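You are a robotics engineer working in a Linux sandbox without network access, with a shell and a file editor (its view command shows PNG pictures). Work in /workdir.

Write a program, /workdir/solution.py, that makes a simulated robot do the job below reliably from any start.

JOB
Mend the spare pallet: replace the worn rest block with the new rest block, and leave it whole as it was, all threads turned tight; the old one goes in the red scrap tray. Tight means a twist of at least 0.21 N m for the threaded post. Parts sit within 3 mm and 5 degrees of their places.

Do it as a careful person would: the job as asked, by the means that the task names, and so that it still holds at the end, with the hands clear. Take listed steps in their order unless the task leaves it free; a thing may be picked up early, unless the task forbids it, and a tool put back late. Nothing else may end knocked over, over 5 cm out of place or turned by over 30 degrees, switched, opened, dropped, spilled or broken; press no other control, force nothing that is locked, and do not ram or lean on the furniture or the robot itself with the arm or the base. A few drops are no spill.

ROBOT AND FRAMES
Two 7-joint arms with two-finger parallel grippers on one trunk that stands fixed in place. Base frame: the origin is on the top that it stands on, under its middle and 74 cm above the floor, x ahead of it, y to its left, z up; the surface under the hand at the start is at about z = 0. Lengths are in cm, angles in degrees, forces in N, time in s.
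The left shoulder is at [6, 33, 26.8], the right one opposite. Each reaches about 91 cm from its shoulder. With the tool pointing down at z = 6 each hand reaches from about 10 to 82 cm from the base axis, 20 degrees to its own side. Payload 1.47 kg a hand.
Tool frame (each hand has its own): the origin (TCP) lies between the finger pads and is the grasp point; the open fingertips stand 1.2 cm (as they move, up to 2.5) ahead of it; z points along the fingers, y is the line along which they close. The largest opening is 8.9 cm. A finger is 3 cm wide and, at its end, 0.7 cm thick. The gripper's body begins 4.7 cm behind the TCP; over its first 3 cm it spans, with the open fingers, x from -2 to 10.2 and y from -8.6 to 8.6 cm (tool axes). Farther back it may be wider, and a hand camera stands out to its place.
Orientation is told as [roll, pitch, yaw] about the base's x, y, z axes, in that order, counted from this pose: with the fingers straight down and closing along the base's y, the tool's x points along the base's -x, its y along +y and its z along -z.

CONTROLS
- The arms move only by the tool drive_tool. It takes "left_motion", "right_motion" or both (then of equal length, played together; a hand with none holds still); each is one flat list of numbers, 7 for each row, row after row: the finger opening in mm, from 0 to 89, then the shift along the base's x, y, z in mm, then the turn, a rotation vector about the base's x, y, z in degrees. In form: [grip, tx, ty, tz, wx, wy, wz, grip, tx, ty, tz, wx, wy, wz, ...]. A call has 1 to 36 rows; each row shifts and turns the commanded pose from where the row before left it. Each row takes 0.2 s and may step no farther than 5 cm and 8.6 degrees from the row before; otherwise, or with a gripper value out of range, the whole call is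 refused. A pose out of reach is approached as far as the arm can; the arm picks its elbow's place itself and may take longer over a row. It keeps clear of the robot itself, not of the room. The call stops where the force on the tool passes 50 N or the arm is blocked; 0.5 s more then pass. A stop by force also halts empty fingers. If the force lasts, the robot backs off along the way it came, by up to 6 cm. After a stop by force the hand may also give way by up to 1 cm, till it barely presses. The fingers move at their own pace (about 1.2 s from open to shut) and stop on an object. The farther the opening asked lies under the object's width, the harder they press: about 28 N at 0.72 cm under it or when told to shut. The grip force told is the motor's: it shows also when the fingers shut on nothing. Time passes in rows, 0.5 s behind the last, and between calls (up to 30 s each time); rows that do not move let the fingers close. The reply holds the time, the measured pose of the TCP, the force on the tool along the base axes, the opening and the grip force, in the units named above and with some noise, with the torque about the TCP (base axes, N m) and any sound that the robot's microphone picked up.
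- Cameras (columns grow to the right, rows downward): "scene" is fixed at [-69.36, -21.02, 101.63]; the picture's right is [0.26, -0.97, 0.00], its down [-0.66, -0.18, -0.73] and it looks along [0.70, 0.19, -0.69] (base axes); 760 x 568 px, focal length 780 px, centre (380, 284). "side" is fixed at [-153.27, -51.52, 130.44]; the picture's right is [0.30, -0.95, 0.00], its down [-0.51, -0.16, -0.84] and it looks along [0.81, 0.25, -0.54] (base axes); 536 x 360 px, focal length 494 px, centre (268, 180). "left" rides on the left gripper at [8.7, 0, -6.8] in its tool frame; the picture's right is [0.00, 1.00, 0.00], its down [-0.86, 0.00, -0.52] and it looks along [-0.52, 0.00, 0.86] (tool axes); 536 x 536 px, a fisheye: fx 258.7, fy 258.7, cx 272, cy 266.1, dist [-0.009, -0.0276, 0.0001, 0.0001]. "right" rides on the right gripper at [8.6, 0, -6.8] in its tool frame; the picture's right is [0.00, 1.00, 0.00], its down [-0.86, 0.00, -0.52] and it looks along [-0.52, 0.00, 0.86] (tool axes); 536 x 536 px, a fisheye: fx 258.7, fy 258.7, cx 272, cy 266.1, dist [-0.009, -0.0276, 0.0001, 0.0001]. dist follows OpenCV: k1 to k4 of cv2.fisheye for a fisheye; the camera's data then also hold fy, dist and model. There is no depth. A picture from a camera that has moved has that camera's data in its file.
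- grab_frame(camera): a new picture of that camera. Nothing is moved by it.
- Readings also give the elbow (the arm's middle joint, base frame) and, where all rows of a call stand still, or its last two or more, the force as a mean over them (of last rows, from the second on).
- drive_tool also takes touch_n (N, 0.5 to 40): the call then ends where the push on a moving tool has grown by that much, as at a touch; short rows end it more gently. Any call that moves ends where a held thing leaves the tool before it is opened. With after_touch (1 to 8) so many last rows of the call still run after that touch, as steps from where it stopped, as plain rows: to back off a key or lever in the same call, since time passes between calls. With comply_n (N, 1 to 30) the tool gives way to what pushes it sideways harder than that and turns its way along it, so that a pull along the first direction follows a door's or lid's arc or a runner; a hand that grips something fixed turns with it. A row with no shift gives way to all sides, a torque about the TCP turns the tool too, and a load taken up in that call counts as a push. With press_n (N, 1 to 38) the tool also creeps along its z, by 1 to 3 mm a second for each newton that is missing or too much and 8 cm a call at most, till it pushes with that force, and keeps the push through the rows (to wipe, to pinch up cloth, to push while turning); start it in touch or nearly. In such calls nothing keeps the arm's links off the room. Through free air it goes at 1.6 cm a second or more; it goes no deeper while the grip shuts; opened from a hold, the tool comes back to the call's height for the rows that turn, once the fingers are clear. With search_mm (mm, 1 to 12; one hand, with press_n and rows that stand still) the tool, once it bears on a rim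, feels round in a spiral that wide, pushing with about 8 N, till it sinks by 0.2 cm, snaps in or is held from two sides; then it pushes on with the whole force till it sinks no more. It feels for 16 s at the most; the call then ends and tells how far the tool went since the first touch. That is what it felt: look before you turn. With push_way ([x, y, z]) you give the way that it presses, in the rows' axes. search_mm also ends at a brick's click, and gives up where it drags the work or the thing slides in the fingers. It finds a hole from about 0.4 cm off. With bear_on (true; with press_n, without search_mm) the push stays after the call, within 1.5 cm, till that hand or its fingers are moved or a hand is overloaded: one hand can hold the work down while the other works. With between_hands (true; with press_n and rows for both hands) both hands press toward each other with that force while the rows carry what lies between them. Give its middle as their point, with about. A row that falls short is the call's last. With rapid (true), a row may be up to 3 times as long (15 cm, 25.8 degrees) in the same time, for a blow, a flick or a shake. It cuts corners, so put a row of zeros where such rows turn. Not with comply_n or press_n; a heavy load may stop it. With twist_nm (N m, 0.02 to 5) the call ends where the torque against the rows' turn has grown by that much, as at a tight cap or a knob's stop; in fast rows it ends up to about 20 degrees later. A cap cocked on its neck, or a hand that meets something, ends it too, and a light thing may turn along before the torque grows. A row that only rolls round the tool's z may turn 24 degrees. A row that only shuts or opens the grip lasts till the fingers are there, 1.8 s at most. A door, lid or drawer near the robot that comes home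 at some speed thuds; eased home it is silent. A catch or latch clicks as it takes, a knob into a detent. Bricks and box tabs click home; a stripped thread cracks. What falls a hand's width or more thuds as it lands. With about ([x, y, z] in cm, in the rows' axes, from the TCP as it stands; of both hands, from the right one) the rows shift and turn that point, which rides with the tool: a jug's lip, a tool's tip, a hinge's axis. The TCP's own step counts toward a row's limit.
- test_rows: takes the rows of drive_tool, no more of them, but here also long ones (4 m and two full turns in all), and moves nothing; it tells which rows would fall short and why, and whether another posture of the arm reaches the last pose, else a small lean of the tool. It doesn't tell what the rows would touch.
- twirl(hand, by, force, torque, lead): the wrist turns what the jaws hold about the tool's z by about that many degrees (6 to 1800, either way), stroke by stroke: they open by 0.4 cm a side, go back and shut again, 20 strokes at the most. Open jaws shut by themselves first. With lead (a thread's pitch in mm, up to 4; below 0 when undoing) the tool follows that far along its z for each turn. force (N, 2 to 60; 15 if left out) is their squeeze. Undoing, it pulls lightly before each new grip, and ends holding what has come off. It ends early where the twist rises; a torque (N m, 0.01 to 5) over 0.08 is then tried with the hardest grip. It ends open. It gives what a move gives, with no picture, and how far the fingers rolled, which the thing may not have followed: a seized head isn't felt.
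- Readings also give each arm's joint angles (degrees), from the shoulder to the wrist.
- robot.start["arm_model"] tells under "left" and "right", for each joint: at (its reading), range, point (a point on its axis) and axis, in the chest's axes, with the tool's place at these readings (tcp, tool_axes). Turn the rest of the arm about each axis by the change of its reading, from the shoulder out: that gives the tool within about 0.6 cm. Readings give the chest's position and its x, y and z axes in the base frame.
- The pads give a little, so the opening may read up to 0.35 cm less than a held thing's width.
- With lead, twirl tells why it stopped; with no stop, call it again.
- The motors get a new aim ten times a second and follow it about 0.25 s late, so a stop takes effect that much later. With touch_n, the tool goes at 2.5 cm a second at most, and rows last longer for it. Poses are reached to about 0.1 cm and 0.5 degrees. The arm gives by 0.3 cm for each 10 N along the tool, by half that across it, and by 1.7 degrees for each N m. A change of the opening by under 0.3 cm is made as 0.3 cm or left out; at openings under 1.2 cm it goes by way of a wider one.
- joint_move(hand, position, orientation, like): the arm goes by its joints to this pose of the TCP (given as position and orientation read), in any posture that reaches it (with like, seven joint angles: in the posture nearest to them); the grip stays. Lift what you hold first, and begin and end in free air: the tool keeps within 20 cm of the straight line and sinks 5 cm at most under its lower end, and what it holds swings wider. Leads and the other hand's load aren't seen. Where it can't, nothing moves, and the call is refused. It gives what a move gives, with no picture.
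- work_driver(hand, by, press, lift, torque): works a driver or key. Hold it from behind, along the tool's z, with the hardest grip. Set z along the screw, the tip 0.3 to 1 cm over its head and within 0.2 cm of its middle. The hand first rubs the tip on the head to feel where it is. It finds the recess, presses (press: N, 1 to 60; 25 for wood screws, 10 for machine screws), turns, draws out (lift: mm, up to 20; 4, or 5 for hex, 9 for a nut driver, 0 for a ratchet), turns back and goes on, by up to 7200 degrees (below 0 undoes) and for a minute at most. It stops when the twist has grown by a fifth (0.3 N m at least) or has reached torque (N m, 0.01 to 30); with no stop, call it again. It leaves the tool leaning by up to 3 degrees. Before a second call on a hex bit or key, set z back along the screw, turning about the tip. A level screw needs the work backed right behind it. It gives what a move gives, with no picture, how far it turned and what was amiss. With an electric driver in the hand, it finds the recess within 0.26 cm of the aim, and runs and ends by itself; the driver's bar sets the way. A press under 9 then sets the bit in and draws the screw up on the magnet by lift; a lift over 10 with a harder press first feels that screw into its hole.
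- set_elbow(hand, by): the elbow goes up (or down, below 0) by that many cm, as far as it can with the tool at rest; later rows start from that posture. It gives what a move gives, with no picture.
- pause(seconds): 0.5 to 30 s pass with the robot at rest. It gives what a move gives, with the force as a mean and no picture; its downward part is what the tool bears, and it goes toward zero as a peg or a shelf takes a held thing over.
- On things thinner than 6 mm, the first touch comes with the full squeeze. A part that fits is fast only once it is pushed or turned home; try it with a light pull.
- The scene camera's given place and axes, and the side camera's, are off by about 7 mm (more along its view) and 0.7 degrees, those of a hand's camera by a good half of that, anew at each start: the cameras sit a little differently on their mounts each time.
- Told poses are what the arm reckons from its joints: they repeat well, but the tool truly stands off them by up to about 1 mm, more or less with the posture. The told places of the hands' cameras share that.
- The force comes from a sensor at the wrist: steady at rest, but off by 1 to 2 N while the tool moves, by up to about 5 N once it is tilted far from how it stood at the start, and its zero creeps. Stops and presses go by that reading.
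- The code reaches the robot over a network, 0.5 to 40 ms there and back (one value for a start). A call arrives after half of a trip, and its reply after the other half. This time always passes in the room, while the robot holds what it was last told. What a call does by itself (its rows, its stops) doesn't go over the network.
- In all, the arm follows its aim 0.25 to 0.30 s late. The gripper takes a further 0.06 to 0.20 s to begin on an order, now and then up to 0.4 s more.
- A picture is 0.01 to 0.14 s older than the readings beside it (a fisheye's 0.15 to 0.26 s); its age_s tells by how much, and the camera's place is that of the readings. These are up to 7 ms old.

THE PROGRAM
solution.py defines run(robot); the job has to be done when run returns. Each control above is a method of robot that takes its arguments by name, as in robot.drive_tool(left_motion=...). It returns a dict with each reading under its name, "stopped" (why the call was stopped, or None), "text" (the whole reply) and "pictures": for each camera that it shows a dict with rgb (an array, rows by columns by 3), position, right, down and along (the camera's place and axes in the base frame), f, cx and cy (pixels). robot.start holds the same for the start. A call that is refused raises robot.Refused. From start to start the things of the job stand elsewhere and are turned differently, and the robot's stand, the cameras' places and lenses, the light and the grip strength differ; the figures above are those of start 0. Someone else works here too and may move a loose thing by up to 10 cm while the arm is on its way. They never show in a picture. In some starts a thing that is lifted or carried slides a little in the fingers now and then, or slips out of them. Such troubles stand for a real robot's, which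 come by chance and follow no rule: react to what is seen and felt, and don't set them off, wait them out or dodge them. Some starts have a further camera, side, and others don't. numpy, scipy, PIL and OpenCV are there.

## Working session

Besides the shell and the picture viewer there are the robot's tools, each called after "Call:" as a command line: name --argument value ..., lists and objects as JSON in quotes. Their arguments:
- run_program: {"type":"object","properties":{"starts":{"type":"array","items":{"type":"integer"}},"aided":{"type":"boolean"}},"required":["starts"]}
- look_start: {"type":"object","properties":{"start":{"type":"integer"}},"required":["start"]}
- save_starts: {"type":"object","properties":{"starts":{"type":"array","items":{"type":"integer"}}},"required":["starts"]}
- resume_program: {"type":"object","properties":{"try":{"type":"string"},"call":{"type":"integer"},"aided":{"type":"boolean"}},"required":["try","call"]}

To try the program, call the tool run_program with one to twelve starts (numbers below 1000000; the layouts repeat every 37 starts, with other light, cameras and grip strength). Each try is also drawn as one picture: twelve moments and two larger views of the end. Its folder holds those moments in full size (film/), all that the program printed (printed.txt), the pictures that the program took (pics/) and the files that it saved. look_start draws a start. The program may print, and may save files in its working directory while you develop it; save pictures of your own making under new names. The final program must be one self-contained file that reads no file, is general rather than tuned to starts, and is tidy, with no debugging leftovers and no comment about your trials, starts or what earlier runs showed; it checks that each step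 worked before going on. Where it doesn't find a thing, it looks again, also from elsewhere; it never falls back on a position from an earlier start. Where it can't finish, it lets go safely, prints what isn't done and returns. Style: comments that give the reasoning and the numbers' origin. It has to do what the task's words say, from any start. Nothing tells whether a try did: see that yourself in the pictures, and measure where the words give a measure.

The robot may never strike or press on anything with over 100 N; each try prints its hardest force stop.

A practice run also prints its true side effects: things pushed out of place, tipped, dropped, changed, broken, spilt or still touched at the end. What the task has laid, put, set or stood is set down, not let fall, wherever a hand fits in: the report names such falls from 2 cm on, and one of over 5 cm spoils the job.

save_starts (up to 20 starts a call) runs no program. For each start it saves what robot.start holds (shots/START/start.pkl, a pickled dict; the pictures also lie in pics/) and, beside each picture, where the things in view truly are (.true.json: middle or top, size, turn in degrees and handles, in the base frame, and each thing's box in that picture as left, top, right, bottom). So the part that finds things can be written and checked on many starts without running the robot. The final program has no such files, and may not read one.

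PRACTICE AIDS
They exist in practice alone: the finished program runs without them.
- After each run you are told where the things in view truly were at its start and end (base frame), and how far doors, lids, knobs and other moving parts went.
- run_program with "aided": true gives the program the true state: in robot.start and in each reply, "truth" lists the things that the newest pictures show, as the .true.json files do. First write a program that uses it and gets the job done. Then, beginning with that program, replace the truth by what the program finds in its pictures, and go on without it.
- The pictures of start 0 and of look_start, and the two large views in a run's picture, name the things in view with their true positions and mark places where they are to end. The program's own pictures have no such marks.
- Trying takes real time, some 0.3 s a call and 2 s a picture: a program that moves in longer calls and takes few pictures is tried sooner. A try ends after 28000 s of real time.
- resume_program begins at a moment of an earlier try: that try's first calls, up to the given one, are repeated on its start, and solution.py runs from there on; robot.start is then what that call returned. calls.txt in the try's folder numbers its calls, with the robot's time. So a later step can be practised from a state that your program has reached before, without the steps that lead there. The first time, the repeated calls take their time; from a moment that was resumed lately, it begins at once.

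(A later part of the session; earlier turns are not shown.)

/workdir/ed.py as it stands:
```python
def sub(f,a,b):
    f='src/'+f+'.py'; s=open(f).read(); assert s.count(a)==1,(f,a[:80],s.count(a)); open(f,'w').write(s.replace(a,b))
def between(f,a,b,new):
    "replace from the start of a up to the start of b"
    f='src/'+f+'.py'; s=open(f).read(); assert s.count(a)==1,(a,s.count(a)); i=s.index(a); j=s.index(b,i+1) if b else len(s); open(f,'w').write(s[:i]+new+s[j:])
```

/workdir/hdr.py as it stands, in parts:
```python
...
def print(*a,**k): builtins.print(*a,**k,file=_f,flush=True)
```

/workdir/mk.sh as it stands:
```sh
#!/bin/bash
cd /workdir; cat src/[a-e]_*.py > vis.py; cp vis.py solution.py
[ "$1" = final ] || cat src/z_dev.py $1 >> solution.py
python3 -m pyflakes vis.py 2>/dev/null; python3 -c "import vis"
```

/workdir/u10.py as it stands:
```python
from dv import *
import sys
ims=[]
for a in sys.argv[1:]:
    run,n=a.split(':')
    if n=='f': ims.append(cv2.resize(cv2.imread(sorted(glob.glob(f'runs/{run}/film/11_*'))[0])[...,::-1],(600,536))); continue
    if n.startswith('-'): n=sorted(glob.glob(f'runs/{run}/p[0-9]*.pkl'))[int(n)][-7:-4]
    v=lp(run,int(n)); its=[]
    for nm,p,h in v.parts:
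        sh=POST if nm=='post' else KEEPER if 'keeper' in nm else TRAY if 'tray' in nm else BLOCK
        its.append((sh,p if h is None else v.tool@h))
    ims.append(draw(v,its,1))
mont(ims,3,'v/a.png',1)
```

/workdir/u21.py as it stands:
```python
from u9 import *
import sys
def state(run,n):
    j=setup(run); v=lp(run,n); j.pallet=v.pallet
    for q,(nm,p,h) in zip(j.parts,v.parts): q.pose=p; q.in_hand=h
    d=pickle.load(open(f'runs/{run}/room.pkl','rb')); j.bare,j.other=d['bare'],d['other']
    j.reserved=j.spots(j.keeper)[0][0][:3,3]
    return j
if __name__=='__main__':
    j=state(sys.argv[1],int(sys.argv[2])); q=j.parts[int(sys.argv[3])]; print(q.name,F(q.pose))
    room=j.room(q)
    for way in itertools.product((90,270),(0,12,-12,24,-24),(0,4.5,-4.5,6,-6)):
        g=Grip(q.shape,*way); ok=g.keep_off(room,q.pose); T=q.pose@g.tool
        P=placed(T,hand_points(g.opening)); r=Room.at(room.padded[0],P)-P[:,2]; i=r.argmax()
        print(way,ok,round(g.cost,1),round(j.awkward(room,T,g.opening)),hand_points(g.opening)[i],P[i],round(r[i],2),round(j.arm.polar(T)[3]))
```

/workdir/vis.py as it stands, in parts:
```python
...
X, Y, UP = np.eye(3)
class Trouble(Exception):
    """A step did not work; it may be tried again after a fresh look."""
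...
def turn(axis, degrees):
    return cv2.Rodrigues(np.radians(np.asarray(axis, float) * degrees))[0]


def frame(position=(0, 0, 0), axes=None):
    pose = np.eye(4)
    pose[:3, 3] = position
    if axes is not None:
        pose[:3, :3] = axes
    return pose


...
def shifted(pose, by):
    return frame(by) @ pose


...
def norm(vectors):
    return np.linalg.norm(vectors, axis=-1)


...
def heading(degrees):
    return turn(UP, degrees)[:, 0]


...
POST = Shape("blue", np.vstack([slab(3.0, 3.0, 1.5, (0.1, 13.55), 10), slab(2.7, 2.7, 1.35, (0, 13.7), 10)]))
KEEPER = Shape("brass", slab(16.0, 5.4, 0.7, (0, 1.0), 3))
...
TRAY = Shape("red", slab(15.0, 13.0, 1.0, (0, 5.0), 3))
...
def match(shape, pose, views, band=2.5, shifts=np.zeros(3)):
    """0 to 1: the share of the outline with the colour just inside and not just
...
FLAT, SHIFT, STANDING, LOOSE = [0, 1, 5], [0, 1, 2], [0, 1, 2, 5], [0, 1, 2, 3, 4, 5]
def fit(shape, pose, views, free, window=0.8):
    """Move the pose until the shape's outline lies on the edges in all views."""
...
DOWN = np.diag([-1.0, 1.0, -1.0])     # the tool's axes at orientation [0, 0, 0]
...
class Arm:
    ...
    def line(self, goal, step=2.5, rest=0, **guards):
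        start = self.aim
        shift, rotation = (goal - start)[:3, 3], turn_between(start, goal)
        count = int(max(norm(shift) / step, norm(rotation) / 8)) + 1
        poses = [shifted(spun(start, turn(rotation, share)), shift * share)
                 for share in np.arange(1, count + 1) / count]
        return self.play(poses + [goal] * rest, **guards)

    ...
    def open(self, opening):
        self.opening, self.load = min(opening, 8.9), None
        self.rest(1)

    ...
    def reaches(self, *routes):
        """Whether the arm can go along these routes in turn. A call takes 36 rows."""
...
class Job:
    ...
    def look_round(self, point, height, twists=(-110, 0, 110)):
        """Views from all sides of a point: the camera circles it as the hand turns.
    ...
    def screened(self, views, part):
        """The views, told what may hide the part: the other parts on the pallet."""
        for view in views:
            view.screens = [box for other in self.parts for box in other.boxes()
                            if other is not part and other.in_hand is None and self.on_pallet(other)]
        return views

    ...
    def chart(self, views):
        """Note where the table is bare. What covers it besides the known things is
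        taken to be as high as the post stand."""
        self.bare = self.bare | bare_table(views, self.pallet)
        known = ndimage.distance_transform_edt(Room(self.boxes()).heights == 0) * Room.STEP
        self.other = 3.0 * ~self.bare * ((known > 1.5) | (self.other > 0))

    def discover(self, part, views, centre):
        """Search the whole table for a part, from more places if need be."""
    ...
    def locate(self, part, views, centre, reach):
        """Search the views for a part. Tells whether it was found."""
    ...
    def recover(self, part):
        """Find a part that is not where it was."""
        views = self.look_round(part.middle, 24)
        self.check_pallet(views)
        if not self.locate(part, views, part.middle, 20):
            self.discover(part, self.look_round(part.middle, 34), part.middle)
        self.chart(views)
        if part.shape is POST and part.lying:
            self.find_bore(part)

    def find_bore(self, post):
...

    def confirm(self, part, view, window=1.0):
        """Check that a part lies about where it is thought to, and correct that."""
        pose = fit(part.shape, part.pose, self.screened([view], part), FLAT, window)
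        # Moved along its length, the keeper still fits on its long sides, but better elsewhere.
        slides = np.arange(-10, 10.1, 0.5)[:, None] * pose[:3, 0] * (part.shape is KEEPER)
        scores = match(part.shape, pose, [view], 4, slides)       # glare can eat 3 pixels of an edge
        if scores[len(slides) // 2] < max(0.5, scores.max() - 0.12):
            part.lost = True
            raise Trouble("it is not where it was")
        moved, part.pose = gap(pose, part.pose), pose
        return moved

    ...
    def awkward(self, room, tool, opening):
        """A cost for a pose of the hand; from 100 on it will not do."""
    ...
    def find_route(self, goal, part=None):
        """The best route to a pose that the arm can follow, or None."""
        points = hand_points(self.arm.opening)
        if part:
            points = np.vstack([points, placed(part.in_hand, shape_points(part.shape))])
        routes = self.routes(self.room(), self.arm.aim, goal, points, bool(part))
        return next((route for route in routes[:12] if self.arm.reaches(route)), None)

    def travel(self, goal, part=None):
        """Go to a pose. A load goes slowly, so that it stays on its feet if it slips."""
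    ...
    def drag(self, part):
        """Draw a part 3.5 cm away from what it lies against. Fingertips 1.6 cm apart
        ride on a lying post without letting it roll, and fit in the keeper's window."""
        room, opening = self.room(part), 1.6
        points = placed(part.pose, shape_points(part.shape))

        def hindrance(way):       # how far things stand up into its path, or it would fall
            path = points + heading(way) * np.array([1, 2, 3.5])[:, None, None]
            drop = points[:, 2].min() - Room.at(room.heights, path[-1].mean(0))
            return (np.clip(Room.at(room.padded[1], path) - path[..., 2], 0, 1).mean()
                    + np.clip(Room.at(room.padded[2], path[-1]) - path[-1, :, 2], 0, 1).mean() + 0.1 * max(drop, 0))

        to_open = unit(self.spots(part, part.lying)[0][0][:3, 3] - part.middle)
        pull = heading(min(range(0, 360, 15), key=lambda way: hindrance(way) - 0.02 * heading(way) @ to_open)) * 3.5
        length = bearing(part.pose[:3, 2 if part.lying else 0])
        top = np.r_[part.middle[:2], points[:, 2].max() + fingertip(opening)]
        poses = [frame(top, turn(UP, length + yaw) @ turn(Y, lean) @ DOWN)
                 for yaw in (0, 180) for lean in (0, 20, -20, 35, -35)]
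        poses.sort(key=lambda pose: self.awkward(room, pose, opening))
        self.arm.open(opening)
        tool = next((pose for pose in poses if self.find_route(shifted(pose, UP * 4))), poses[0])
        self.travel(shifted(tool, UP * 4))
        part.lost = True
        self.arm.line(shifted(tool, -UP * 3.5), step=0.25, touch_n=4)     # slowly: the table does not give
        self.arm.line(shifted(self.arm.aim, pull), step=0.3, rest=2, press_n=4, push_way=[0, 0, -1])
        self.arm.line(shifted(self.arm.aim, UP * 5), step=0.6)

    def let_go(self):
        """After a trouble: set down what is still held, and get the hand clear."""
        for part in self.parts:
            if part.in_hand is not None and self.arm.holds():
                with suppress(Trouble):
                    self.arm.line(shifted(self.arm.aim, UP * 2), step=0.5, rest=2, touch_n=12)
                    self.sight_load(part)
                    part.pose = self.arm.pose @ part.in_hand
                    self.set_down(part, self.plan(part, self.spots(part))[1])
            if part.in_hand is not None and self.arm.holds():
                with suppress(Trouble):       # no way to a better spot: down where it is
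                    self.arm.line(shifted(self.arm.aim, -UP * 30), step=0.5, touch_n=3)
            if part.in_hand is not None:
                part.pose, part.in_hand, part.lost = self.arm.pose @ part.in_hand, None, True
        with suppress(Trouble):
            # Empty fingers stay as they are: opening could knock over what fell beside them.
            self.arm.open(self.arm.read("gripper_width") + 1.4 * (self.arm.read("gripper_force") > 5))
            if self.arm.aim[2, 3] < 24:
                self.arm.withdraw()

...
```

```bash
cd /workdir && grep -n -E "DROP|TROUBLE|TRUTH|> attempt|< recover|> drag|< choose|touch_n=4|press_n=4" runs/046_start163/log.txt | sed -n '/attempt put the keeper/,$p' | cut -c1-215 | grep -v TRUTH; python3 u10.py 046_start163:-4 046_start163:-1 046_start163:f
```

```text
427:> attempt put the keeper plate back  <keeper plate [21.65 30.53  0.  ]y-131.0t0.0>
430:< choose <keeper plate [21.65 30.53  0.  ]y-131.0t0.0> = (<grip w5.4 [-4.5   0.    2.37] lean0 c4.9> [27.13 22.42  3.6 ]y-135.1t0.0)  
450:DROP put the keeper 0.55 [21.61 27.42  8.89]y-132.8t0.1
452:TROUBLE it slipped out of the fingers
477:< recover <keeper plate [21.95 27.84  0.  ]y-138.1t0.0> = None  cpu2.2
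478:< choose <keeper plate [21.95 27.84  0.  ]y-138.1t0.0> = None  
479:> drag <keeper plate [21.95 27.84  0.  ]y-138.1t0.0>
486:  #307 t468.0 n31 touch_n=4 [22.09, 27.7, 5.1] [0.1, 0.1, -138.1] F [-0.1, -0.2, 0.8] T -0.02 w 1.56 0.1 q [64, -116, -86, 181, -86, 116, 107] e [-1, 59, 14] STOP row 13 (left hand): the force on the tool change
487:  #308 t469.2 n14 press_n=4 push_way=[0, 0, -1] [22.22, 28.38, 5.04] [-0.4, 0.0, -138.1] F [0.6, -0.3, -0.2] T 0.0 w 1.56 0.1 q [62, -116, -86, 181, -85, 116, 105] e [-2, 59, 14] 
490:TROUBLE the hand could not get round it
515:< recover <keeper plate [21.95 27.87  0.  ]y-138.1t0.0> = None  cpu2.2
516:< choose <keeper plate [21.95 27.87  0.  ]y-138.1t0.0> = None  
517:> drag <keeper plate [21.95 27.87  0.  ]y-138.1t0.0>
524:  #329 t502.1 n31 touch_n=4 [22.03, 27.89, 5.13] [0.0, -0.3, -138.3] F [0.1, 0.1, -0.3] T -0.01 w 1.56 0.1 q [63, -116, -86, 181, -85, 116, 106] e [-1, 59, 14] 
525:TROUBLE the arm fell short
552:< recover <keeper plate [21.97 27.87  0.  ]y-138.1t0.0> = None  cpu3.0
553:< choose <keeper plate [21.97 27.87  0.  ]y-138.1t0.0> = None  
554:> drag <keeper plate [21.97 27.87  0.  ]y-138.1t0.0>
561:  #350 t535.6 n31 touch_n=4 [22.03, 27.77, 5.03] [0.0, -0.1, -138.0] F [0.2, 0.0, 0.5] T -0.02 w 1.56 0.1 q [63, -115, -86, 181, -86, 115, 107] e [-1, 59, 15] STOP row 13 (left hand): the force on the tool chang
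562:  #351 t536.6 n14 press_n=4 push_way=[0, 0, -1] [22.13, 28.2, 4.94] [-0.4, -0.2, -138.0] F [0.8, -0.3, 0.0] T -0.01 w 1.56 0.0 q [62, -115, -86, 181, -86, 115, 106] e [-2, 59, 15] 
565:TROUBLE the hand could not get round it
591:< recover <keeper plate [21.96 27.86  0.  ]y-138.1t0.0> = None  cpu3.0
592:< choose <keeper plate [21.96 27.86  0.  ]y-138.1t0.0> = None  
593:> drag <keeper plate [21.96 27.86  0.  ]y-138.1t0.0>
600:  #373 t571.9 n31 touch_n=4 [22.12, 27.78, 5.07] [0.1, 0.1, -138.4] F [-1.1, 1.1, 2.7] T -0.01 w 1.56 0.1 q [63, -116, -86, 181, -86, 116, 106] e [-1, 59, 14] STOP row 12 (left hand): the force on the tool chang
601:  #374 t573.1 n14 press_n=4 push_way=[0, 0, -1] [22.21, 28.44, 4.96] [-0.4, -0.2, -138.4] F [0.5, -0.2, 0.0] T -0.01 w 1.56 0.1 q [62, -116, -86, 181, -86, 116, 105] e [-2, 59, 15] 
604:TROUBLE the hand could not get round it
629:< recover <keeper plate [21.95 27.86  0.  ]y-138.1t0.0> = None  cpu2.1
630:< choose <keeper plate [21.95 27.86  0.  ]y-138.1t0.0> = None  
631:> drag <keeper plate [21.95 27.86  0.  ]y-138.1t0.0>
638:  #395 t606.5 n31 touch_n=4 [22.06, 27.78, 5.07] [-0.2, -0.2, -138.3] F [0.0, 0.1, 0.9] T -0.03 w 1.56 0.0 q [64, -116, -86, 181, -85, 116, 107] e [-1, 59, 14] STOP row 13 (left hand): the force on the tool chan
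639:  #396 t607.5 n14 press_n=4 push_way=[0, 0, -1] [22.12, 28.19, 5.03] [-0.2, -0.2, -138.3] F [0.4, 0.1, 0.0] T 0.0 w 1.56 0.0 q [62, -116, -86, 181, -85, 116, 105] e [-2, 59, 14] 
642:TROUBLE the hand could not get round it
667:< recover <keeper plate [21.95 27.87  0.  ]y-138.1t0.0> = None  cpu2.2
668:< choose <keeper plate [21.95 27.87  0.  ]y-138.1t0.0> = None  
669:> drag <keeper plate [21.95 27.87  0.  ]y-138.1t0.0>
676:  #417 t641.1 n31 touch_n=4 [22.07, 27.82, 5.01] [0.0, -0.1, -138.0] F [0.6, 0.1, 0.0] T -0.01 w 1.56 0.1 q [63, -116, -86, 181, -86, 116, 106] e [-1, 59, 14] STOP row 12 (left hand): the force on the tool chang
677:  #418 t642.2 n14 press_n=4 push_way=[0, 0, -1] [22.19, 28.49, 5.03] [-0.4, -0.3, -138.0] F [0.5, 0.0, -0.3] T 0.0 w 1.56 0.1 q [62, -115, -86, 181, -85, 116, 105] e [-2, 59, 14] 
680:TROUBLE the hand could not get round it
705:< recover <keeper plate [21.96 27.85  0.  ]y-138.1t0.0> = None  cpu2.0
706:< choose <keeper plate [21.96 27.85  0.  ]y-138.1t0.0> = None  
707:> drag <keeper plate [21.96 27.85  0.  ]y-138.1t0.0>
714:  #439 t675.6 n31 touch_n=4 [22.08, 27.75, 5.1] [0.0, 0.1, -138.2] F [0.3, 0.1, 0.0] T -0.01 w 1.56 0.0 q [64, -116, -86, 181, -86, 116, 107] e [-1, 59, 14] STOP row 12 (left hand): the force on the tool changed
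715:  #440 t676.6 n14 press_n=4 push_way=[0, 0, -1] [22.12, 28.11, 5.1] [0.0, 0.1, -138.2] F [0.3, 0.0, 0.1] T 0.0 w 1.56 0.1 q [62, -116, -86, 181, -86, 116, 105] e [-2, 59, 14] 
718:TROUBLE the hand could not get round it
744:< recover <keeper plate [21.95 27.85  0.  ]y-138.1t0.0> = None  cpu2.6
745:< choose <keeper plate [21.95 27.85  0.  ]y-138.1t0.0> = None  
746:> drag <keeper plate [21.95 27.85  0.  ]y-138.1t0.0>
753:  #462 t711.2 n31 touch_n=4 [22.01, 27.91, 5.16] [-0.2, -0.1, -138.1] F [0.3, 0.2, -0.1] T 0.0 w 1.56 0.1 q [64, -115, -85, 181, -85, 115, 107] e [-1, 59, 15] 
754:TROUBLE the arm fell short
```

View /workdir/v/a.png

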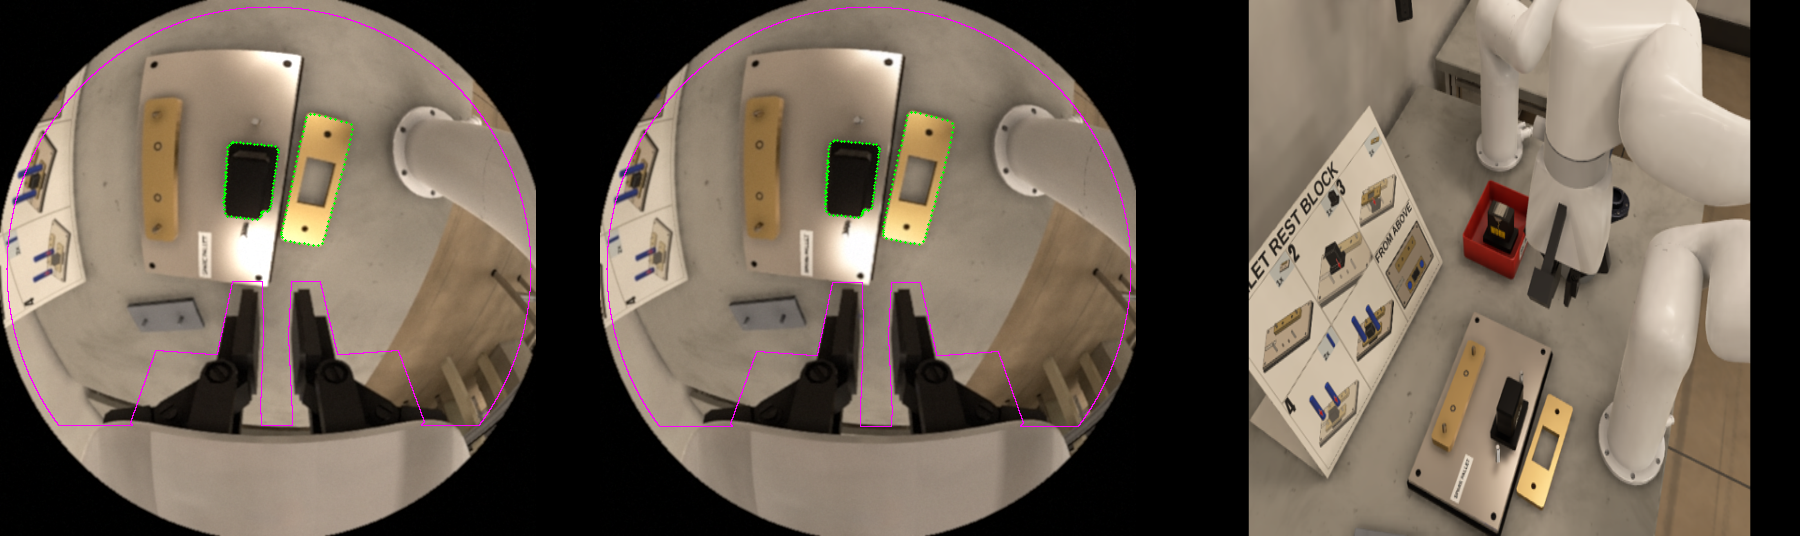

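```bash
cd /workdir && cat src/b_vis.py
```

```text
# ---------------------------------------------------------------- seeing

def ramp(value, zero, one):
    return np.clip((value - zero) / (one - zero), 0, 1)


def sample(image, pixels):
    """Interpolated values of an image at pixel positions; 0 outside it."""
    flat = np.clip(pixels.reshape(-1, 2), -9, 9999).astype(np.float32)
    count = len(flat)
    grid = np.resize(flat, (count // 1024 + 1, 1024, 2))   # remap limits each side's length
    values = cv2.remap(image, grid, None, cv2.INTER_LINEAR)
    return values.reshape(-1, *image.shape[2:])[:count].reshape(pixels.shape[:-1] + image.shape[2:])


class View:
    """A picture, its camera, and for each colour how well each pixel shows it."""

    def __init__(self, picture, mount=np.zeros(6), tool=None, opening=None):
        self.focal = np.array([picture["f"], picture.get("fy", picture["f"])])
        self.centre = np.array([picture["cx"], picture["cy"]])
        self.dist = picture.get("dist")
        axes = np.array([picture["right"], picture["down"], picture["along"]]).T
        self.told = frame(picture["position"], Rotation.from_matrix(axes).as_matrix())
        self.remount(mount)
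        self.screens = []         # (pose, size) boxes that may hide what is looked for
        rgb = picture["rgb"].astype(np.float32)
        self.valid = np.ones(rgb.shape[:2], np.float32)
        if tool is not None:
            self.hide_hand(tool, opening)
        # Most of any picture is grey table or wall: dividing by that grey takes
        # out brightness and colour cast.
        pixels = rgb[self.valid > 0][::7]
        grey = np.median(pixels[(pixels.min(1) > 0.72 * pixels.max(1)) & (pixels.min(1) > 50)], 0)
        self.light = (rgb / grey) ** 2.2          # blur is even-handed only in linear light
        self.tone = cv2.GaussianBlur(rgb / grey, (0, 0), 0.7)
        red, green, blue = np.moveaxis(self.tone, 2, 0)
        self.shows = {
            "blue": ramp((blue - np.maximum(red, green)) / (blue + 0.2), 0.2, 0.35),
            "red": ramp((red - np.maximum(green, blue)) / (red + 0.2), 0.2, 0.35),
            "black": ramp(self.tone.max(2), 0.6, 0.4),
            # In glare, red and green both run into their limit.
            "brass": ramp((green - blue) / (red + 0.2), 0.08, 0.16)
            * np.maximum(ramp(red - green, 0, 0.06), ramp(rgb[..., 0], 235, 248)),
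        }

    def remount(self, mount):
        self.pose = self.told @ nudge(mount)
        self.eye = self.pose[:3, 3]

    def project(self, points):
        seen = (points - self.eye) @ self.pose[:3, :3]
        if self.dist is None:
            return self.centre + self.focal * seen[..., :2] / np.maximum(seen[..., 2:], 1e-3)
        angle = np.minimum(np.arctan2(norm(seen[..., :2]), seen[..., 2]), 1.5)
        radius = angle * np.polyval([*self.dist[::-1], 1], angle ** 2)
        return self.centre + self.focal * unit(seen[..., :2]) * radius[..., None]

    def hide_hand(self, tool, opening):
        """Rule out the fisheye's black rim, the gripper's body and its fingers."""
        height, width = self.valid.shape
        rows, columns = np.mgrid[:height, :width]
        self.valid[np.hypot(columns - width / 2, rows - height / 2) > width / 2 - 6] = 0
        self.valid[int(self.project(placed(tool, [3.3, 0, -4.7]))[1]):] = 0
        inner, tip = opening / 2 - 0.1, fingertip(opening) + 0.15
        pad = lattice((-1.7, 1.7), (inner, inner + 1.3), (tip, -3.0))
        links = lattice((-2.2, 2.2), (inner, inner + 3.2), (-2.0, -4.7))
        for side, piece in itertools.product((1, -1), (pad, links)):
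            self.hide(placed(tool, piece.reshape(-1, 3) * [1, side, 1]))

    def hide(self, points):
        """Rule out the part of the picture that the points span."""
        cv2.fillConvexPoly(self.valid, cv2.convexHull(self.project(points).astype(np.int32)), 0)


def fingertip(opening):
    """How far the tips stand ahead of the TCP. They swing on links 5.7 cm long:
    1.2 cm when wide open, 2.5 cm when nearly shut."""
    return np.sqrt(5.7 ** 2 - (opening / 2 - 0.75) ** 2) - 3.14


def agreement(views, colour, points):
    """For each point, the share of views that show the colour there. Half a view
    is added against it, so that one view alone counts for less than several."""
    votes = count = 0
    for view in views:
        pixels = view.project(points)
        valid = sample(view.valid, pixels)
        votes, count = votes + valid * sample(view.shows[colour], pixels), count + valid
    return votes / (count + 0.5)


def outline(shape, pose, view):
    """Points of the shape (in its own frame) that make its outline in the view,
    their pixels, and the outward normals in the picture."""
    eye = placed(inverse(pose), view.eye)
    ahead = unit(unit(shape.vertices - eye).mean(0))
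    plane = np.linalg.svd(ahead[None])[2][1:]

    def flat(points):        # a pinhole picture, in which edges stay straight
        return (points - eye) @ plane.T / np.maximum((points - eye) @ ahead, 0.1)[:, None]

    hulls = [piece[cv2.convexHull(flat(piece).astype(np.float32), returnPoints=False).ravel()]
             for piece in shape.pieces]
    points, beside = [], []
    for hull in hulls:
        edges = np.roll(hull, -1, 0) - hull
        along = np.r_[0, np.cumsum(norm(edges))]
        marks = np.linspace(0, along[-1], 70, endpoint=False) + 0.1
        index = np.minimum(np.searchsorted(along, marks) - 1, len(hull) - 1)
        on_edge = hull[index] + unit(edges[index]) * (marks - along[index])[:, None]
        outward = unit(np.cross(edges[index], on_edge - eye))
        outward *= np.sign(np.sum(outward * (on_edge - hull.mean(0)), 1))[:, None]
        bare = np.ones(len(marks), bool)
        for other in hulls:
            if other is not hull:
                ring = flat(other).astype(np.float32)
                bare &= [cv2.pointPolygonTest(ring, tuple(map(float, spot)), False) < 0
                         for spot in flat(on_edge + 0.15 * outward)]
        points.append(on_edge[bare])
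        beside.append(np.stack([unit(edges[index]), outward], 1)[bare])
    points, beside = np.vstack(points), np.vstack(beside)
    pixels = view.project(placed(pose, points))
    along, outward = np.moveaxis(view.project(placed(pose, points[:, None] + 0.01 * beside)), 1, 0) - pixels
    normals = unit(along[:, ::-1] * [1, -1])
    normals *= np.sign(np.sum(normals * outward, 1))[:, None]
    keep = sample(view.valid, pixels[:, None] + normals[:, None] * [[-3], [3]]).min(1) > 0.9
    for screen in view.screens:
        keep &= ~crosses(*screen, view.eye, placed(pose, points))
    return points[keep], pixels[keep], normals[keep]


def match(shape, pose, views, band=2.5, shifts=np.zeros(3)):
    """0 to 1: the share of the outline with the colour just inside and not just
    outside. With an array of small shifts of the pose, one share for each."""
    steps = []
    for view in views:
        points, _, normals = outline(shape, pose, view)
        pixels = view.project(placed(pose, points) + shifts[..., None, :])
        beside = np.stack([pixels - band * normals, pixels + band * normals])
        step = np.subtract(*sample(view.shows[shape.colour], beside))
        if shape.colour == "black":       # glare greys it and shadow darkens the table, but a contrast stays
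            inside, outside = sample(view.tone, beside).max(-1)
            step = np.maximum(step, ramp(outside / (inside + 0.05), 1.3, 1.8) * ramp(inside, 0.9, 0.7))
        steps.append(step)
    steps = np.concatenate(steps, -1)
    return steps.sum(-1) / max(steps.shape[-1], 30)


def edges_near(shape, pose, view, window):
    """Pair outline points with the colour's edges within the window (cm)."""
    points, pixels, normals = outline(shape, pose, view)
    reach = int(window * view.focal[0] / norm(placed(pose, shape.middle) - view.eye)) + 2
    offsets = np.arange(-reach - 3, reach + 4)
    line = pixels[:, None] + normals[:, None] * offsets[:, None]
    shown = sample(view.shows[shape.colour], line)
    step = ndimage.correlate1d(shown, np.array([1, 1, 1, 0, -1, -1, -1]) / 3, mode="nearest")
    step *= ndimage.minimum_filter1d(sample(view.valid, line), 5)
    best = np.argmax(step * (1 - 0.4 * np.abs(offsets) / reach), 1)
    good = step[np.arange(len(best)), best] > 0.5
    points, normals, pixels = points[good], normals[good], line[np.arange(len(best)), best][good]
    # To a fraction of a pixel: the light across the edge is a blend of the light
    # on its two sides, and the inner share adds up to the edge's place.
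    offsets = np.arange(-2.75, 3, 0.5)
    for _ in range(2):
        light = sample(view.light, pixels[:, None] + normals[:, None] * offsets[:, None])
        inner, outer = light[:, :2].mean(1, keepdims=True), light[:, -2:].mean(1, keepdims=True)
        share = np.sum((light - outer) * (inner - outer), 2) / (norm(inner - outer) ** 2 + 1e-6)
        pixels = pixels + normals * np.clip(share.sum(1) * 0.5 - 3, -1.5, 1.5)[:, None]
    return points, pixels, normals


# What a fit may change, of the three shifts and the three turns.
FLAT, SHIFT, STANDING, LOOSE = [0, 1, 5], [0, 1, 2], [0, 1, 2, 5], [0, 1, 2, 3, 4, 5]


def fit(shape, pose, views, free, window=0.8):
    """Move the pose until the shape's outline lies on the edges in all views."""
    first = pose
    for reach in (window, window, window / 2, window / 4, 0.1, 0.1):
        pairs = [(view, *edges_near(shape, pose, view, reach)) for view in views]

        def moved(change):
            six = np.zeros(6)
            six[free] = change
            return shifted(spun(pose, turn(six[3:], 1), placed(pose, shape.middle)), six[:3])

        def misses(change):       # the last term holds still what the views leave open
            trial = moved(change)
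            return np.concatenate(
                [np.sum((view.project(placed(trial, points)) - pixels) * normals, 1)
                 for view, points, pixels, normals in pairs]
                + [change * np.array([1, 1, 1, 0.1, 0.1, 0.1])[free]])

        pose = moved(least_squares(misses, np.zeros(len(free)), loss="cauchy",
                                   f_scale=0.3 + 3 * reach, max_nfev=8).x)
    if shape is POST:             # nothing shows how it is turned about its axis
        pose = pose @ level([0, 0, 0], bearing(first[:3, 0] @ pose[:3, :3]))
    return pose


def lying_ways(shape):
    """The turns in which the shape can come to rest, upright first."""
    if shape is POST:
        ways = [(np.eye(3), [0]), (turn(Y, 90), range(0, 180, 10))]
    elif shape is BLOCK:          # on a side it rests on flange and top, 10 degrees past level
        ways = [(np.eye(3), range(0, 180, 15))]
        ways += [(turn(axis, 100), range(0, 360, 20)) for axis in (X, Y)]
        ways += [(turn(X, 180), range(0, 180, 20))]
    else:
        ways = [(np.eye(3), range(0, 180, 10))]
    return [turn(UP, yaw) @ way for way, yaws in ways for yaw in yaws]


def resting(shape, axes):
    """The pose in which the shape, so turned, lies on the table over the origin."""
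    return frame(-UP * ((shape.vertices - shape.middle) @ axes[2]).min(), axes) @ frame(-shape.middle)


def search(shape, views, centre, reach, taken, likely=()):
    """The best fitting pose of the shape within reach of a point, or None.

    Where all views show the shape's colour, there may be something of that
    colour. Each such clump is tried with the shape in each way it can lie, and so
    are the likely poses. Taken are (pose, size) boxes that hold something else."""
    step = 0.8
    grid = square(centre, reach, step, np.arange(0.5, shape.size[2] + 5, step))
    filled = agreement(views, shape.colour, grid) > 0.68
    for pose, size in taken:
        filled &= box_distance(pose, size, grid) > 0.5
    labels, count = ndimage.label(filled)
    sizes = np.bincount(labels.ravel(), minlength=count + 1)[1:]
    found = [fit(shape, pose, views, free, 1.6) for pose in likely for free in (FLAT, LOOSE)]
    for label in np.argsort(-sizes)[:4]:
        if sizes[label] * step ** 3 < 0.1 * shape.size.prod():
            break
        # Glare and dark neighbours put a clump's middle up to 2.5 cm off.
        middle, tries = grid[labels == label + 1].mean(0), []
        for axes in lying_ways(shape):
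            pose = shifted(resting(shape, axes), middle * [1, 1, 0])
            rest = placed(pose, shape.middle)[2]
            shifts = square((0, 0), 2.4, step, [*RESTS, max(middle[2] - rest, DECK / 2)]).reshape(-1, 3)
            scores = match(shape, pose, views, 4, shifts)
            tries.append((scores.max(), shifted(pose, shifts[np.argmax(scores)])))
        tries.sort(key=lambda pair: -pair[0])
        found += [fit(shape, pose, views, LOOSE, 1.2) for _, pose in tries[:3]]
    # An outline tells little of a small tilt, so each find is also tried level.
    for pose in [pose for pose in found if tilt(pose) < 25]:
        rest = RESTS[np.argmin(np.abs(RESTS - pose[2, 3]))]
        pose = level([*pose[:2, 3], rest], bearing(pose[:3, 0]))
        found += [fit(shape, pose, views, free) for free in (FLAT, STANDING)]
    # A tilt has to fit clearly better than a level pose to be believed.
    found = [(match(shape, pose, views) - 0.01 * min(tilt(pose), 5), pose) for pose in found
             if all(box_distance(*box, placed(pose, shape.middle)) > 0.3 for box in taken)
             and placed(pose, shape.vertices)[:, 2].min() > -1]
    score, pose = max(found, key=lambda pair: pair[0], default=(0, None))
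    return pose if score > 0.52 else None


def box_distance(pose, size, points):
    """Distance of points from a box that stands on the pose's origin."""
    beyond = np.abs(placed(inverse(pose), points) - UP * size[2] / 2) - np.asarray(size) / 2
    return norm(np.maximum(beyond, 0)) + np.minimum(beyond.max(-1), 0)


def crosses(pose, size, eye, points):
    """Whether the lines of sight to the points pass through such a box."""
    start, ends = (placed(inverse(pose), each) - UP * size[2] / 2 for each in (eye, points))
    shares = (np.multiply.outer([-0.5, 0.5], size)[:, None] - start) / (ends - start + 1e-9)
    enter, leave = shares.min(0).max(1), shares.max(0).min(1)
    return (enter < np.minimum(leave, 1)) & (leave > 0)


def guess_seat(views):
    """The point midway between two blue uprights 12 cm apart, or None."""
    grid = lattice(np.arange(0, 70, 0.75), np.arange(-65, 65, 0.75), np.linspace(6, 17.5, 6))
    # The views are not calibrated yet, which blurs a post by about 1 cm.
    blue = ndimage.maximum_filter(agreement(views, "blue", grid).mean(2), 2)
    spots = grid[:, :, 0][blue > 0.2] * [1, 1, 0]
    blue = blue[blue > 0.2]
    best = np.argsort(-blue)[:400]
    spots, blue = spots[best], blue[best]
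    paired = np.abs(norm(spots[:, None] - spots) - 12) < 1
    if not paired.any():
        return None
    first, second = np.unravel_index(np.argmax(paired * np.outer(blue, blue)), paired.shape)
    return (spots[first] + spots[second]) / 2


def hole_map(view, grid, step):
    """How well each point of a level grid looks like the middle of a corner hole."""
    pixels = view.project(grid)
    image = sample(view.tone, pixels).mean(-1)
    half = int(round(0.8 / step))
    disc = np.hypot(*np.mgrid[-half:half + 1, -half:half + 1]) * step > HOLE_RADIUS
    template = cv2.GaussianBlur(disc.astype(np.float32), (0, 0), 0.07 / step)
    score = np.pad(cv2.matchTemplate(image, template, cv2.TM_CCOEFF_NORMED), half)
    dark = image < 0.6 * ndimage.maximum_filter(image, 2 * half)
    return np.nan_to_num(score) * dark * sample(view.valid, pixels)


def holes_near(pallet, view, reach):
    """(hole, pixel) for each corner hole that shows about where the pose says."""
    found = []
    angles = np.radians(np.arange(0, 360, 15))
    spokes = np.c_[np.cos(angles), np.sin(angles), 0 * angles]
    radii = np.arange(0.11, 0.9, 0.02)
    for hole, expected in zip(HOLES, placed(pallet, HOLES)):
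        grid = square(expected, reach + 0.8, 0.05, [DECK])[:, :, 0]
        score = hole_map(view, grid, 0.05)
        if score.max() < 0.75:
            continue
        middle = grid[np.unravel_index(np.argmax(score), score.shape)]
        for _ in range(2):        # the dark length of each spoke gives the rim
            light = sample(view.tone, view.project(middle + spokes[:, None] * radii[:, None])).mean(-1)
            dark, bright = light[:, :4].mean(), light[:, -4:].mean(1, keepdims=True)
            rim = 0.1 + 0.02 * (1 - np.clip((light - dark) / np.maximum(bright - dark, 0.01), 0, 1)).sum(1)
            middle = middle + 2 * (rim[:, None] * spokes).mean(0)
        if rim.std() < 0.05 and abs(rim.mean() - HOLE_RADIUS) < 0.12:
            found.append((hole, view.project(middle)))
    return found


def hole_pattern(view, centre, yaw):
    """(score, pose) of the best fit of the pallet's holes to those in one view."""
    step = 0.1
    grid = square(centre, 34, step, [DECK])[:, :, 0]
    score = hole_map(view, grid, step).astype(np.float32)
    peaks = (score == ndimage.maximum_filter(score, 15)) & (score > 0.7)
    spots = grid[peaks][np.argsort(-score[peaks])[:30]]
    # A camera that is a degree off on its mount distorts the pattern by about 0.5 cm.
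    score = ndimage.maximum_filter(score, 15)
    found = []
    for first, second in itertools.combinations(spots, 2):
        for one, other in itertools.permutations(HOLES, 2):
            if abs(norm(second - first) - norm(other - one)) < 1.2:
                pose = (level((first + second) / 2, bearing(second - first) - bearing(other - one))
                        @ frame(-(one + other) / 2))
                shown = sample(score, (placed(pose, HOLES) - grid[0, 0])[:, 1::-1] / step)
                side = -norm(pose[:2, 3] - centre[:2]) / 30 if yaw is None else pose[:3, 0] @ heading(yaw)
                if (shown > 0.7).sum() >= 3:
                    found.append((shown.sum() + 0.3 * side, pose))
    return max(found, key=lambda pair: pair[0], default=(0, None))


def search_pallet(views, centre, yaw=None):
    """The pallet's pose from the pattern of its holes, or None. The pattern is
    alike after half a turn: the seat is the side nearer to the given yaw or,
    without one, to the centre."""
    found = sorted((hole_pattern(view, centre, yaw) for view in views), key=lambda pair: -pair[0])
    best = found[0][1]
    if best is None:
        return None
    alike = [pose[:3, 3] for _, pose in found if pose is not None and gap(pose, best) < 5]
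    return frame(np.mean(alike, 0), best[:3, :3])


def fit_pallet(pallet, views, mount=None):
    """The pallet's pose by its holes, or None if too few of them bear it out.
    A given mount (the camera's error on the hand) is fitted along, in place."""
    reach = 0.8 if mount is None else 3.0     # an unknown mount can shift a view by 2 cm
    seen = [(view, hole, pixel) for view in views for hole, pixel in holes_near(pallet, view, reach)]
    if len({tuple(hole) for _, hole, _ in seen}) < 2:
        return None

    def moved(change):
        return pallet @ level([change[0], change[1], 0], change[2])

    def misses(change):
        if mount is not None:
            for view in views:
                view.remount(change[3:])
        pose = moved(change)
        # The mount is off by about 0.4 cm and 0.4 degrees, a hole by 0.2 pixels.
        return np.concatenate([view.project(placed(pose, hole)) - pixel for view, hole, pixel in seen]
                              + [change[3:] * 0.2 / 0.4])

    result = least_squares(misses, np.zeros(3) if mount is None else np.r_[0, 0, 0, mount],
                           loss="soft_l1", f_scale=0.3)
    if np.median(np.abs(misses(result.x)[:2 * len(seen)])) > 1.0:
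        return None
    if mount is not None:
        mount[:] = result.x[3:]
    return moved(result.x)
```

```bash
cd /workdir && cat > e1.py <<'EOF'
from ed import *
sub('e_job','''            self.discover(part, self.look_round(part.middle, 34), part.middle)
        self.chart(views)
''','''            self.discover(part, self.look_round(part.middle, 34), part.middle)
        elif part is not self.tray and norm(self.tray.middle - part.middle) < 22:
            self.check_tray(views)
        self.chart(views)
''')
sub('e_job','''    def confirm(self, part, view, window=1.0):
''','''    def check_tray(self, views):
        """Follow the tray: it is light, and what falls or is dragged beside it may push it."""
        pose = fit(TRAY, self.tray.pose, self.screened(views, self.tray), FLAT, 1.5)
        if match(TRAY, pose, views) > 0.6:
            self.tray.pose = pose
        else:
            self.locate(self.tray, views, self.tray.middle, 18)

    def confirm(self, part, view, window=1.0):
''')
between('e_job','''        poses = [frame(top, turn(UP, length + yaw)''','''    def let_go(self):''','''        poses = [frame(top + heading(length) * along, turn(UP, length + yaw) @ turn(Y, lean) @ DOWN)
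                 for along in ((0, 3.5, -3.5) if part.shape is POST else (0,))
                 for yaw in (0, 180) for lean in (0, 20, -20, 35, -35)]
        poses.sort(key=lambda pose: self.awkward(room, pose, opening) + 0.3 * norm(pose[:3, 3] - top))
        self.arm.open(opening)
        for tool in poses[:15]:
            route = self.find_route(shifted(tool, UP * 4))
            if route and self.arm.reaches(route, [shifted(tool, -UP), shifted(tool, pull - UP)]):
                break
        else:
            raise Trouble("the arm finds no way there")
        self.travel(shifted(tool, UP * 4))
        part.lost = True
        self.arm.line(shifted(tool, -UP * 3.5), step=0.25, touch_n=4)     # slowly: the table does not give
        if self.arm.pose[2, 3] < top[2] + 0.9:        # else the fingers are on something higher
            self.arm.line(shifted(self.arm.aim, pull), step=0.3, rest=2, press_n=4, push_way=[0, 0, -1])
        self.arm.line(shifted(self.arm.aim, UP * 5), step=0.6)

''')
EOF
python3 e1.py && ./mk.sh && cat > u28.py <<'EOF'
from u21 import *
run='046_start154'
for ns in ((173,176,179),(196,199,202),(220,223,226),(267,270,273),(313,316,319)):
    j=state(run,ns[0]); views=[lp(run,n) for n in ns]
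    p=fit(TRAY,j.tray.pose,j.screened(views,j.tray),FLAT,1.5); print(ns,F(p),round(match(TRAY,p,views),2),end=' -> ')
    j.check_tray(views); print(F(j.tray.pose))
EOF
python3 u28.py
```

```text
(173, 176, 179) [12.84 -8.86  0.  ]y27.2t0.0 0.87 -> [12.84 -8.86  0.  ]y27.2t0.0
(196, 199, 202) [15.66 -8.91  0.  ]y33.5t0.0 0.93 -> [15.66 -8.91  0.  ]y33.5t0.0
(220, 223, 226) [15.98 -9.14  0.  ]y31.7t0.0 0.9 -> [15.98 -9.14  0.  ]y31.7t0.0
(267, 270, 273) [ 17.18 -10.93   0.  ]y22.2t0.0 0.51 -> [ 17.93 -10.67   0.  ]y22.7t0.0
(313, 316, 319) [12.75 -9.27  0.  ]y27.6t0.0 0.0 -> [12.75 -9.27  0.  ]y27.6t0.0
```

```bash
cd /workdir && sed -n 239,248p runs/046_start154/log.txt | cut -c1-120; sed -n 450,478p runs/046_start163/log.txt | cut -c1-100 | grep -E "picture|let_go|#28|#29[0-3]"; python3 mkres.py 046_start154 182 1 "take post 2"
```

```text
DROP take post 0.56 [28.83 -4.86  4.2 ]y-151.9t0.3
  #167 t264.4 n2 [29.01, -4.85, 16.0] [0.5, 0.1, -108.6] F [0.68, -0.55, 4.43] T -0.01 w 2.16 5.7 q [-30, -10, 87, 129, 
TROUBLE it slipped out of the fingers
!! set_down it slipped out of the fingers
> let_go
  #168 t265.9 n1 [29.0, -4.84, 16.0] [0.6, 0.2, -108.7] F [0.16, -0.12, 0.66] T -0.01 w 3.56 0.0 q [-30, -10, 87, 129, 1
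  #169 t269.1 n13 touch_n=15 [28.95, -4.74, 21.86] [0.2, 0.0, -108.6] F [-0.3, -0.1, 0.5] T 0.0 w 3.56 0.1 q [-17, -16, 
  #170 test_rows every row is in reach
< let_go = None  
> recover <post [28.99 -4.92  4.3 ]y-151.9t0.5 LOST>
  #288 t438.2 n2 [24.45, 30.51, 11.35] [0.0, 0.2, -132.9] F [0.38, -0.22, 0.02] T 0.0 w 4.36 0.0 q [
> let_go
  #289 t439.0 n1 [24.45, 30.51, 11.35] [0.0, 0.2, -132.9] F [0.36, -0.24, 0.0] T 0.0 w 4.36 0.1 q [1
  #290 t442.2 n13 touch_n=15 [24.42, 30.55, 17.3] [0.0, 0.2, -133.0] F [0.2, -0.3, -0.2] T -0.01 w 4
  #291 test_rows every row is in reach
< let_go = None  
  #292 test_rows every row is in reach
  #293 t444.6 n9 [26.75, 25.54, 24.0] [0.2, 0.0, -89.6] F [0.36, -0.29, 0.39] T -0.01 w 4.36 0.1 q [
  #294 picture
  #297 picture
  #301 picture
```

Call:
resume_program --try "046_start154" --call 170 --aided true

```text
start 154: the program ran to its end; ended at 818 s after 387 calls; force stops 0; side effects: none; picture: runs/047_start154/film.png
truly, at the start (base frame, cm): new rest block middle [11.6, 20.7, 3.3], turned 130.0 degrees; keeper plate middle [27.0, 22.5, 4.1], turned -135.0 degrees; threaded post middle [31.3, 26.7, 11.5], turned -135.0 degrees; threaded post middle [22.8, 18.2, 11.5], turned -135.0 degrees; worn rest block middle [27.0, 22.5, 5.7], turned -135.0 degrees; red scrap tray top [12.9, -8.7, 0.4], turned -153.0 degrees; post stand middle [49.7, 37.5, 1.5], turned -163.0 degrees
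truly, at the end (base frame, cm): new rest block middle [27.0, 22.5, 5.7], turned -135.0 degrees; keeper plate middle [27.1, 22.5, 4.1], turned -135.0 degrees; threaded post middle [31.2, 26.7, 11.4], turned -170.0 degrees; threaded post middle [22.8, 18.3, 11.4], turned 117.0 degrees; worn rest block middle [12.8, -9.0, 3.7], turned 146.0 degrees; red scrap tray top [12.8, -8.7, 0.4], turned -153.0 degrees; spare pallet middle [30.7, 18.8, 3.0], turned -135.0 degrees; leaflet middle [51.7, 2.2, 13.3], turned -121.0 degrees; post stand middle [50.1, 37.5, 1.5], turned -164.0 degrees; scrap tray middle [12.8, -8.7, 2.5], turned -153.0 degrees
Trouble to take post 2 off: the hand could not get round it.
Trouble to take post 2 off: the hand could not get round it.
The pallet is mended.
```

```bash
cd /workdir && python3 mkres.py 046_start163 301 2 "put the keeper"
```

```text
(no output)
```

Call:
resume_program --try "046_start163" --call 291 --aided true

```text
start 163: the program ran to its end; ended at 721 s after 206 calls; force stops 0; side effects: none; picture: runs/048_start163/film.png
truly, at the start (base frame, cm): new rest block middle [11.0, 4.5, 3.3], turned 48.0 degrees; keeper plate middle [27.0, 22.5, 4.1], turned -135.0 degrees; threaded post middle [31.3, 26.7, 11.5], turned -135.0 degrees; threaded post middle [22.8, 18.2, 11.5], turned -135.0 degrees; worn rest block middle [27.0, 22.5, 5.7], turned -135.0 degrees; red scrap tray top [14.7, -11.5, 0.4], turned -137.0 degrees; leaflet middle [51.0, -4.3, 13.3], turned -139.0 degrees; scrap tray middle [14.7, -11.5, 2.5], turned -137.0 degrees
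truly, at the end (base frame, cm): new rest block middle [27.0, 22.5, 5.7], turned 45.0 degrees; keeper plate middle [21.8, 27.9, 0.5], turned -138.0 degrees; threaded post middle [41.9, 39.4, 6.9], turned -60.0 degrees; threaded post middle [58.0, 47.6, 6.9], turned -3.0 degrees; worn rest block middle [14.7, -11.3, 3.7], turned 134.0 degrees; red scrap tray top [14.7, -11.5, 0.4], turned -137.0 degrees; spare pallet middle [30.7, 18.8, 3.0], turned -135.0 degrees; scrap tray middle [14.7, -11.5, 2.5], turned -137.0 degrees
Trouble to put the keeper plate back: the hand could not get round it.
Trouble to put the keeper plate back: the hand could not get round it.
Trouble to put the keeper plate back: the hand could not get round it.
Trouble to put the keeper plate back: the hand could not get round it.
Trouble to put the keeper plate back: the hand could not get round it.
Trouble to put the keeper plate back: the hand could not get round it.
Trouble to put the keeper plate back: the hand could not get round it.
Trouble to put the keeper plate back: the hand could not get round it.
Trouble to put the keeper plate back: the hand could not get round it.
Not done: put the keeper plate back, and all after it (the hand could not get round it).
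```

```bash
cd /workdir && sed -n '/> drag/,/< drag/p' runs/048_start163/log.txt | head -30 | cut -c1-260; grep -c . runs/048_start163/log.txt
```

```text
> drag <keeper plate [21.96 27.84  0.  ]y-138.1t0.0>
  #11 t456.7 n1 [26.7, 25.57, 24.01] [-0.1, -0.1, 50.1] F [0.4, -0.13, -0.12] T -0.01 w 1.56 0.0 q [38, -56, -14, 156, -12, 80, -97] e [-10, 47, 47] 
  #12 test_rows every row is in reach
  #13 test_rows left hand would fall short: row 18, 19 (row 18: joint 2, 4 at its end (1 is at the shoulder); short by 2.5 cm and 0.0 degrees; another posture of the arm reaches the last pose)
  #14 test_rows every row is in reach
  #15 test_rows every row is in reach
  #16 test_rows every row is in reach
  #17 t462.7 n26 [21.94, 27.81, 7.63] [0.0, -20.1, -138.4] F [0.52, 0.99, -0.57] T 0.03 w 1.56 0.1 q [-4, -37, 7, 175, 21, 59, 29] e [-8, 32, 53] 
drift [-0.02 -0.03  0.07] [-0.07  0.07 -0.26]
  #18 t465.4 n31 touch_n=4 [21.99, 27.82, 5.46] [0.1, -20.1, -138.5] F [-0.2, 0.9, 0.4] T 0.02 w 1.56 0.1 q [-3, -32, 7, 176, 22, 52, 28] e [-5, 32, 54] STOP row 11 (left hand): the force on the tool changed by as much as was asked; the 
  #19 t467.8 n9 [21.95, 27.81, 10.51] [0.0, -20.1, -138.5] F [0.2, 0.9, -0.3] T 0.02 w 1.56 0.1 q [-4, -43, 6, 173, 19, 67, 31] e [-10, 31, 52] 
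< drag <keeper plate [21.96 27.84  0.  ]y-138.1t0.0 LOST> = None  
> drag <keeper plate [21.94 27.86  0.  ]y-138.0t0.0>
  #34 t487.9 n1 [26.95, 26.27, 24.03] [-0.1, 0.0, 52.0] F [0.4, 0.11, -0.05] T -0.01 w 1.56 0.0 q [21, -54, -2, 156, -2, 78, -108] e [-13, 40, 48] 
  #35 test_rows every row is in reach
  #36 test_rows left hand would fall short: row 18, 19 (row 18: joint 2, 4 at its end (1 is at the shoulder); short by 2.6 cm and 0.0 degrees; another posture of the arm reaches the last pose)
  #37 test_rows every row is in reach
  #38 test_rows every row is in reach
  #39 test_rows every row is in reach
  #40 t493.9 n26 [21.96, 27.88, 7.59] [-0.1, -19.9, -138.1] F [0.56, 0.99, -0.69] T 0.03 w 1.56 0.0 q [-19, -40, 24, 174, 32, 63, 21] e [-8, 26, 52] 
drift [0.02 0.02 0.03] [ 0.14 -0.01 -0.11]
  #41 t496.7 n31 touch_n=4 [22.04, 27.9, 5.42] [0.0, -19.9, -138.2] F [-0.3, 1.1, 0.0] T 0.03 w 1.56 0.0 q [-18, -33, 26, 175, 34, 56, 20] e [-5, 27, 54] STOP row 11 (left hand): the force on the tool changed by as much as was asked; the 
  #42 t499.1 n9 [21.97, 27.91, 10.52] [0.0, -19.9, -138.1] F [-0.1, 1.1, -0.2] T 0.03 w 1.56 0.1 q [-19, -46, 22, 172, 29, 71, 22] e [-10, 26, 51] 
< drag <keeper plate [21.94 27.86  0.  ]y-138.0t0.0 LOST> = None  
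> drag <keeper plate [21.94 27.88  0.  ]y-138.1t0.0>
  #57 t519.3 n1 [26.9, 26.17, 24.01] [0.0, -0.1, 52.4] F [0.37, -0.2, -0.2] T -0.01 w 1.56 0.1 q [32, -55, -11, 156, -9, 79, -100] e [-11, 45, 48] 
  #58 test_rows every row is in reach
  #59 test_rows left hand would fall short: row 18, 19 (row 18: joint 2, 4 at its end (1 is at the shoulder); short by 2.8 cm and 0.0 degrees; another posture of the arm reaches the last pose)
  #60 test_rows every row is in reach
  #61 test_rows every row is in reach
354
```

```bash
cd /workdir && cat > e1.py <<'EOF'
from ed import *
sub('e_job','''                 for along in ((0, 3.5, -3.5) if part.shape is POST else (0,))
''','''                 for along in {POST: (0, 3.5, -3.5), KEEPER: (0, 5.5, -5.5)}.get(part.shape, (0,))
''')
sub('e_job','''        ride on a lying post without letting it roll, and fit in the keeper's window."""''',
'''        ride on a lying post without letting it roll, and fit in the keeper's window;
        where its middle is hemmed in, they press on it near an end."""''')
EOF
python3 e1.py && python3 mkres.py 046_start163 301 2 "put the keeper"
```

```text
(no output)
```

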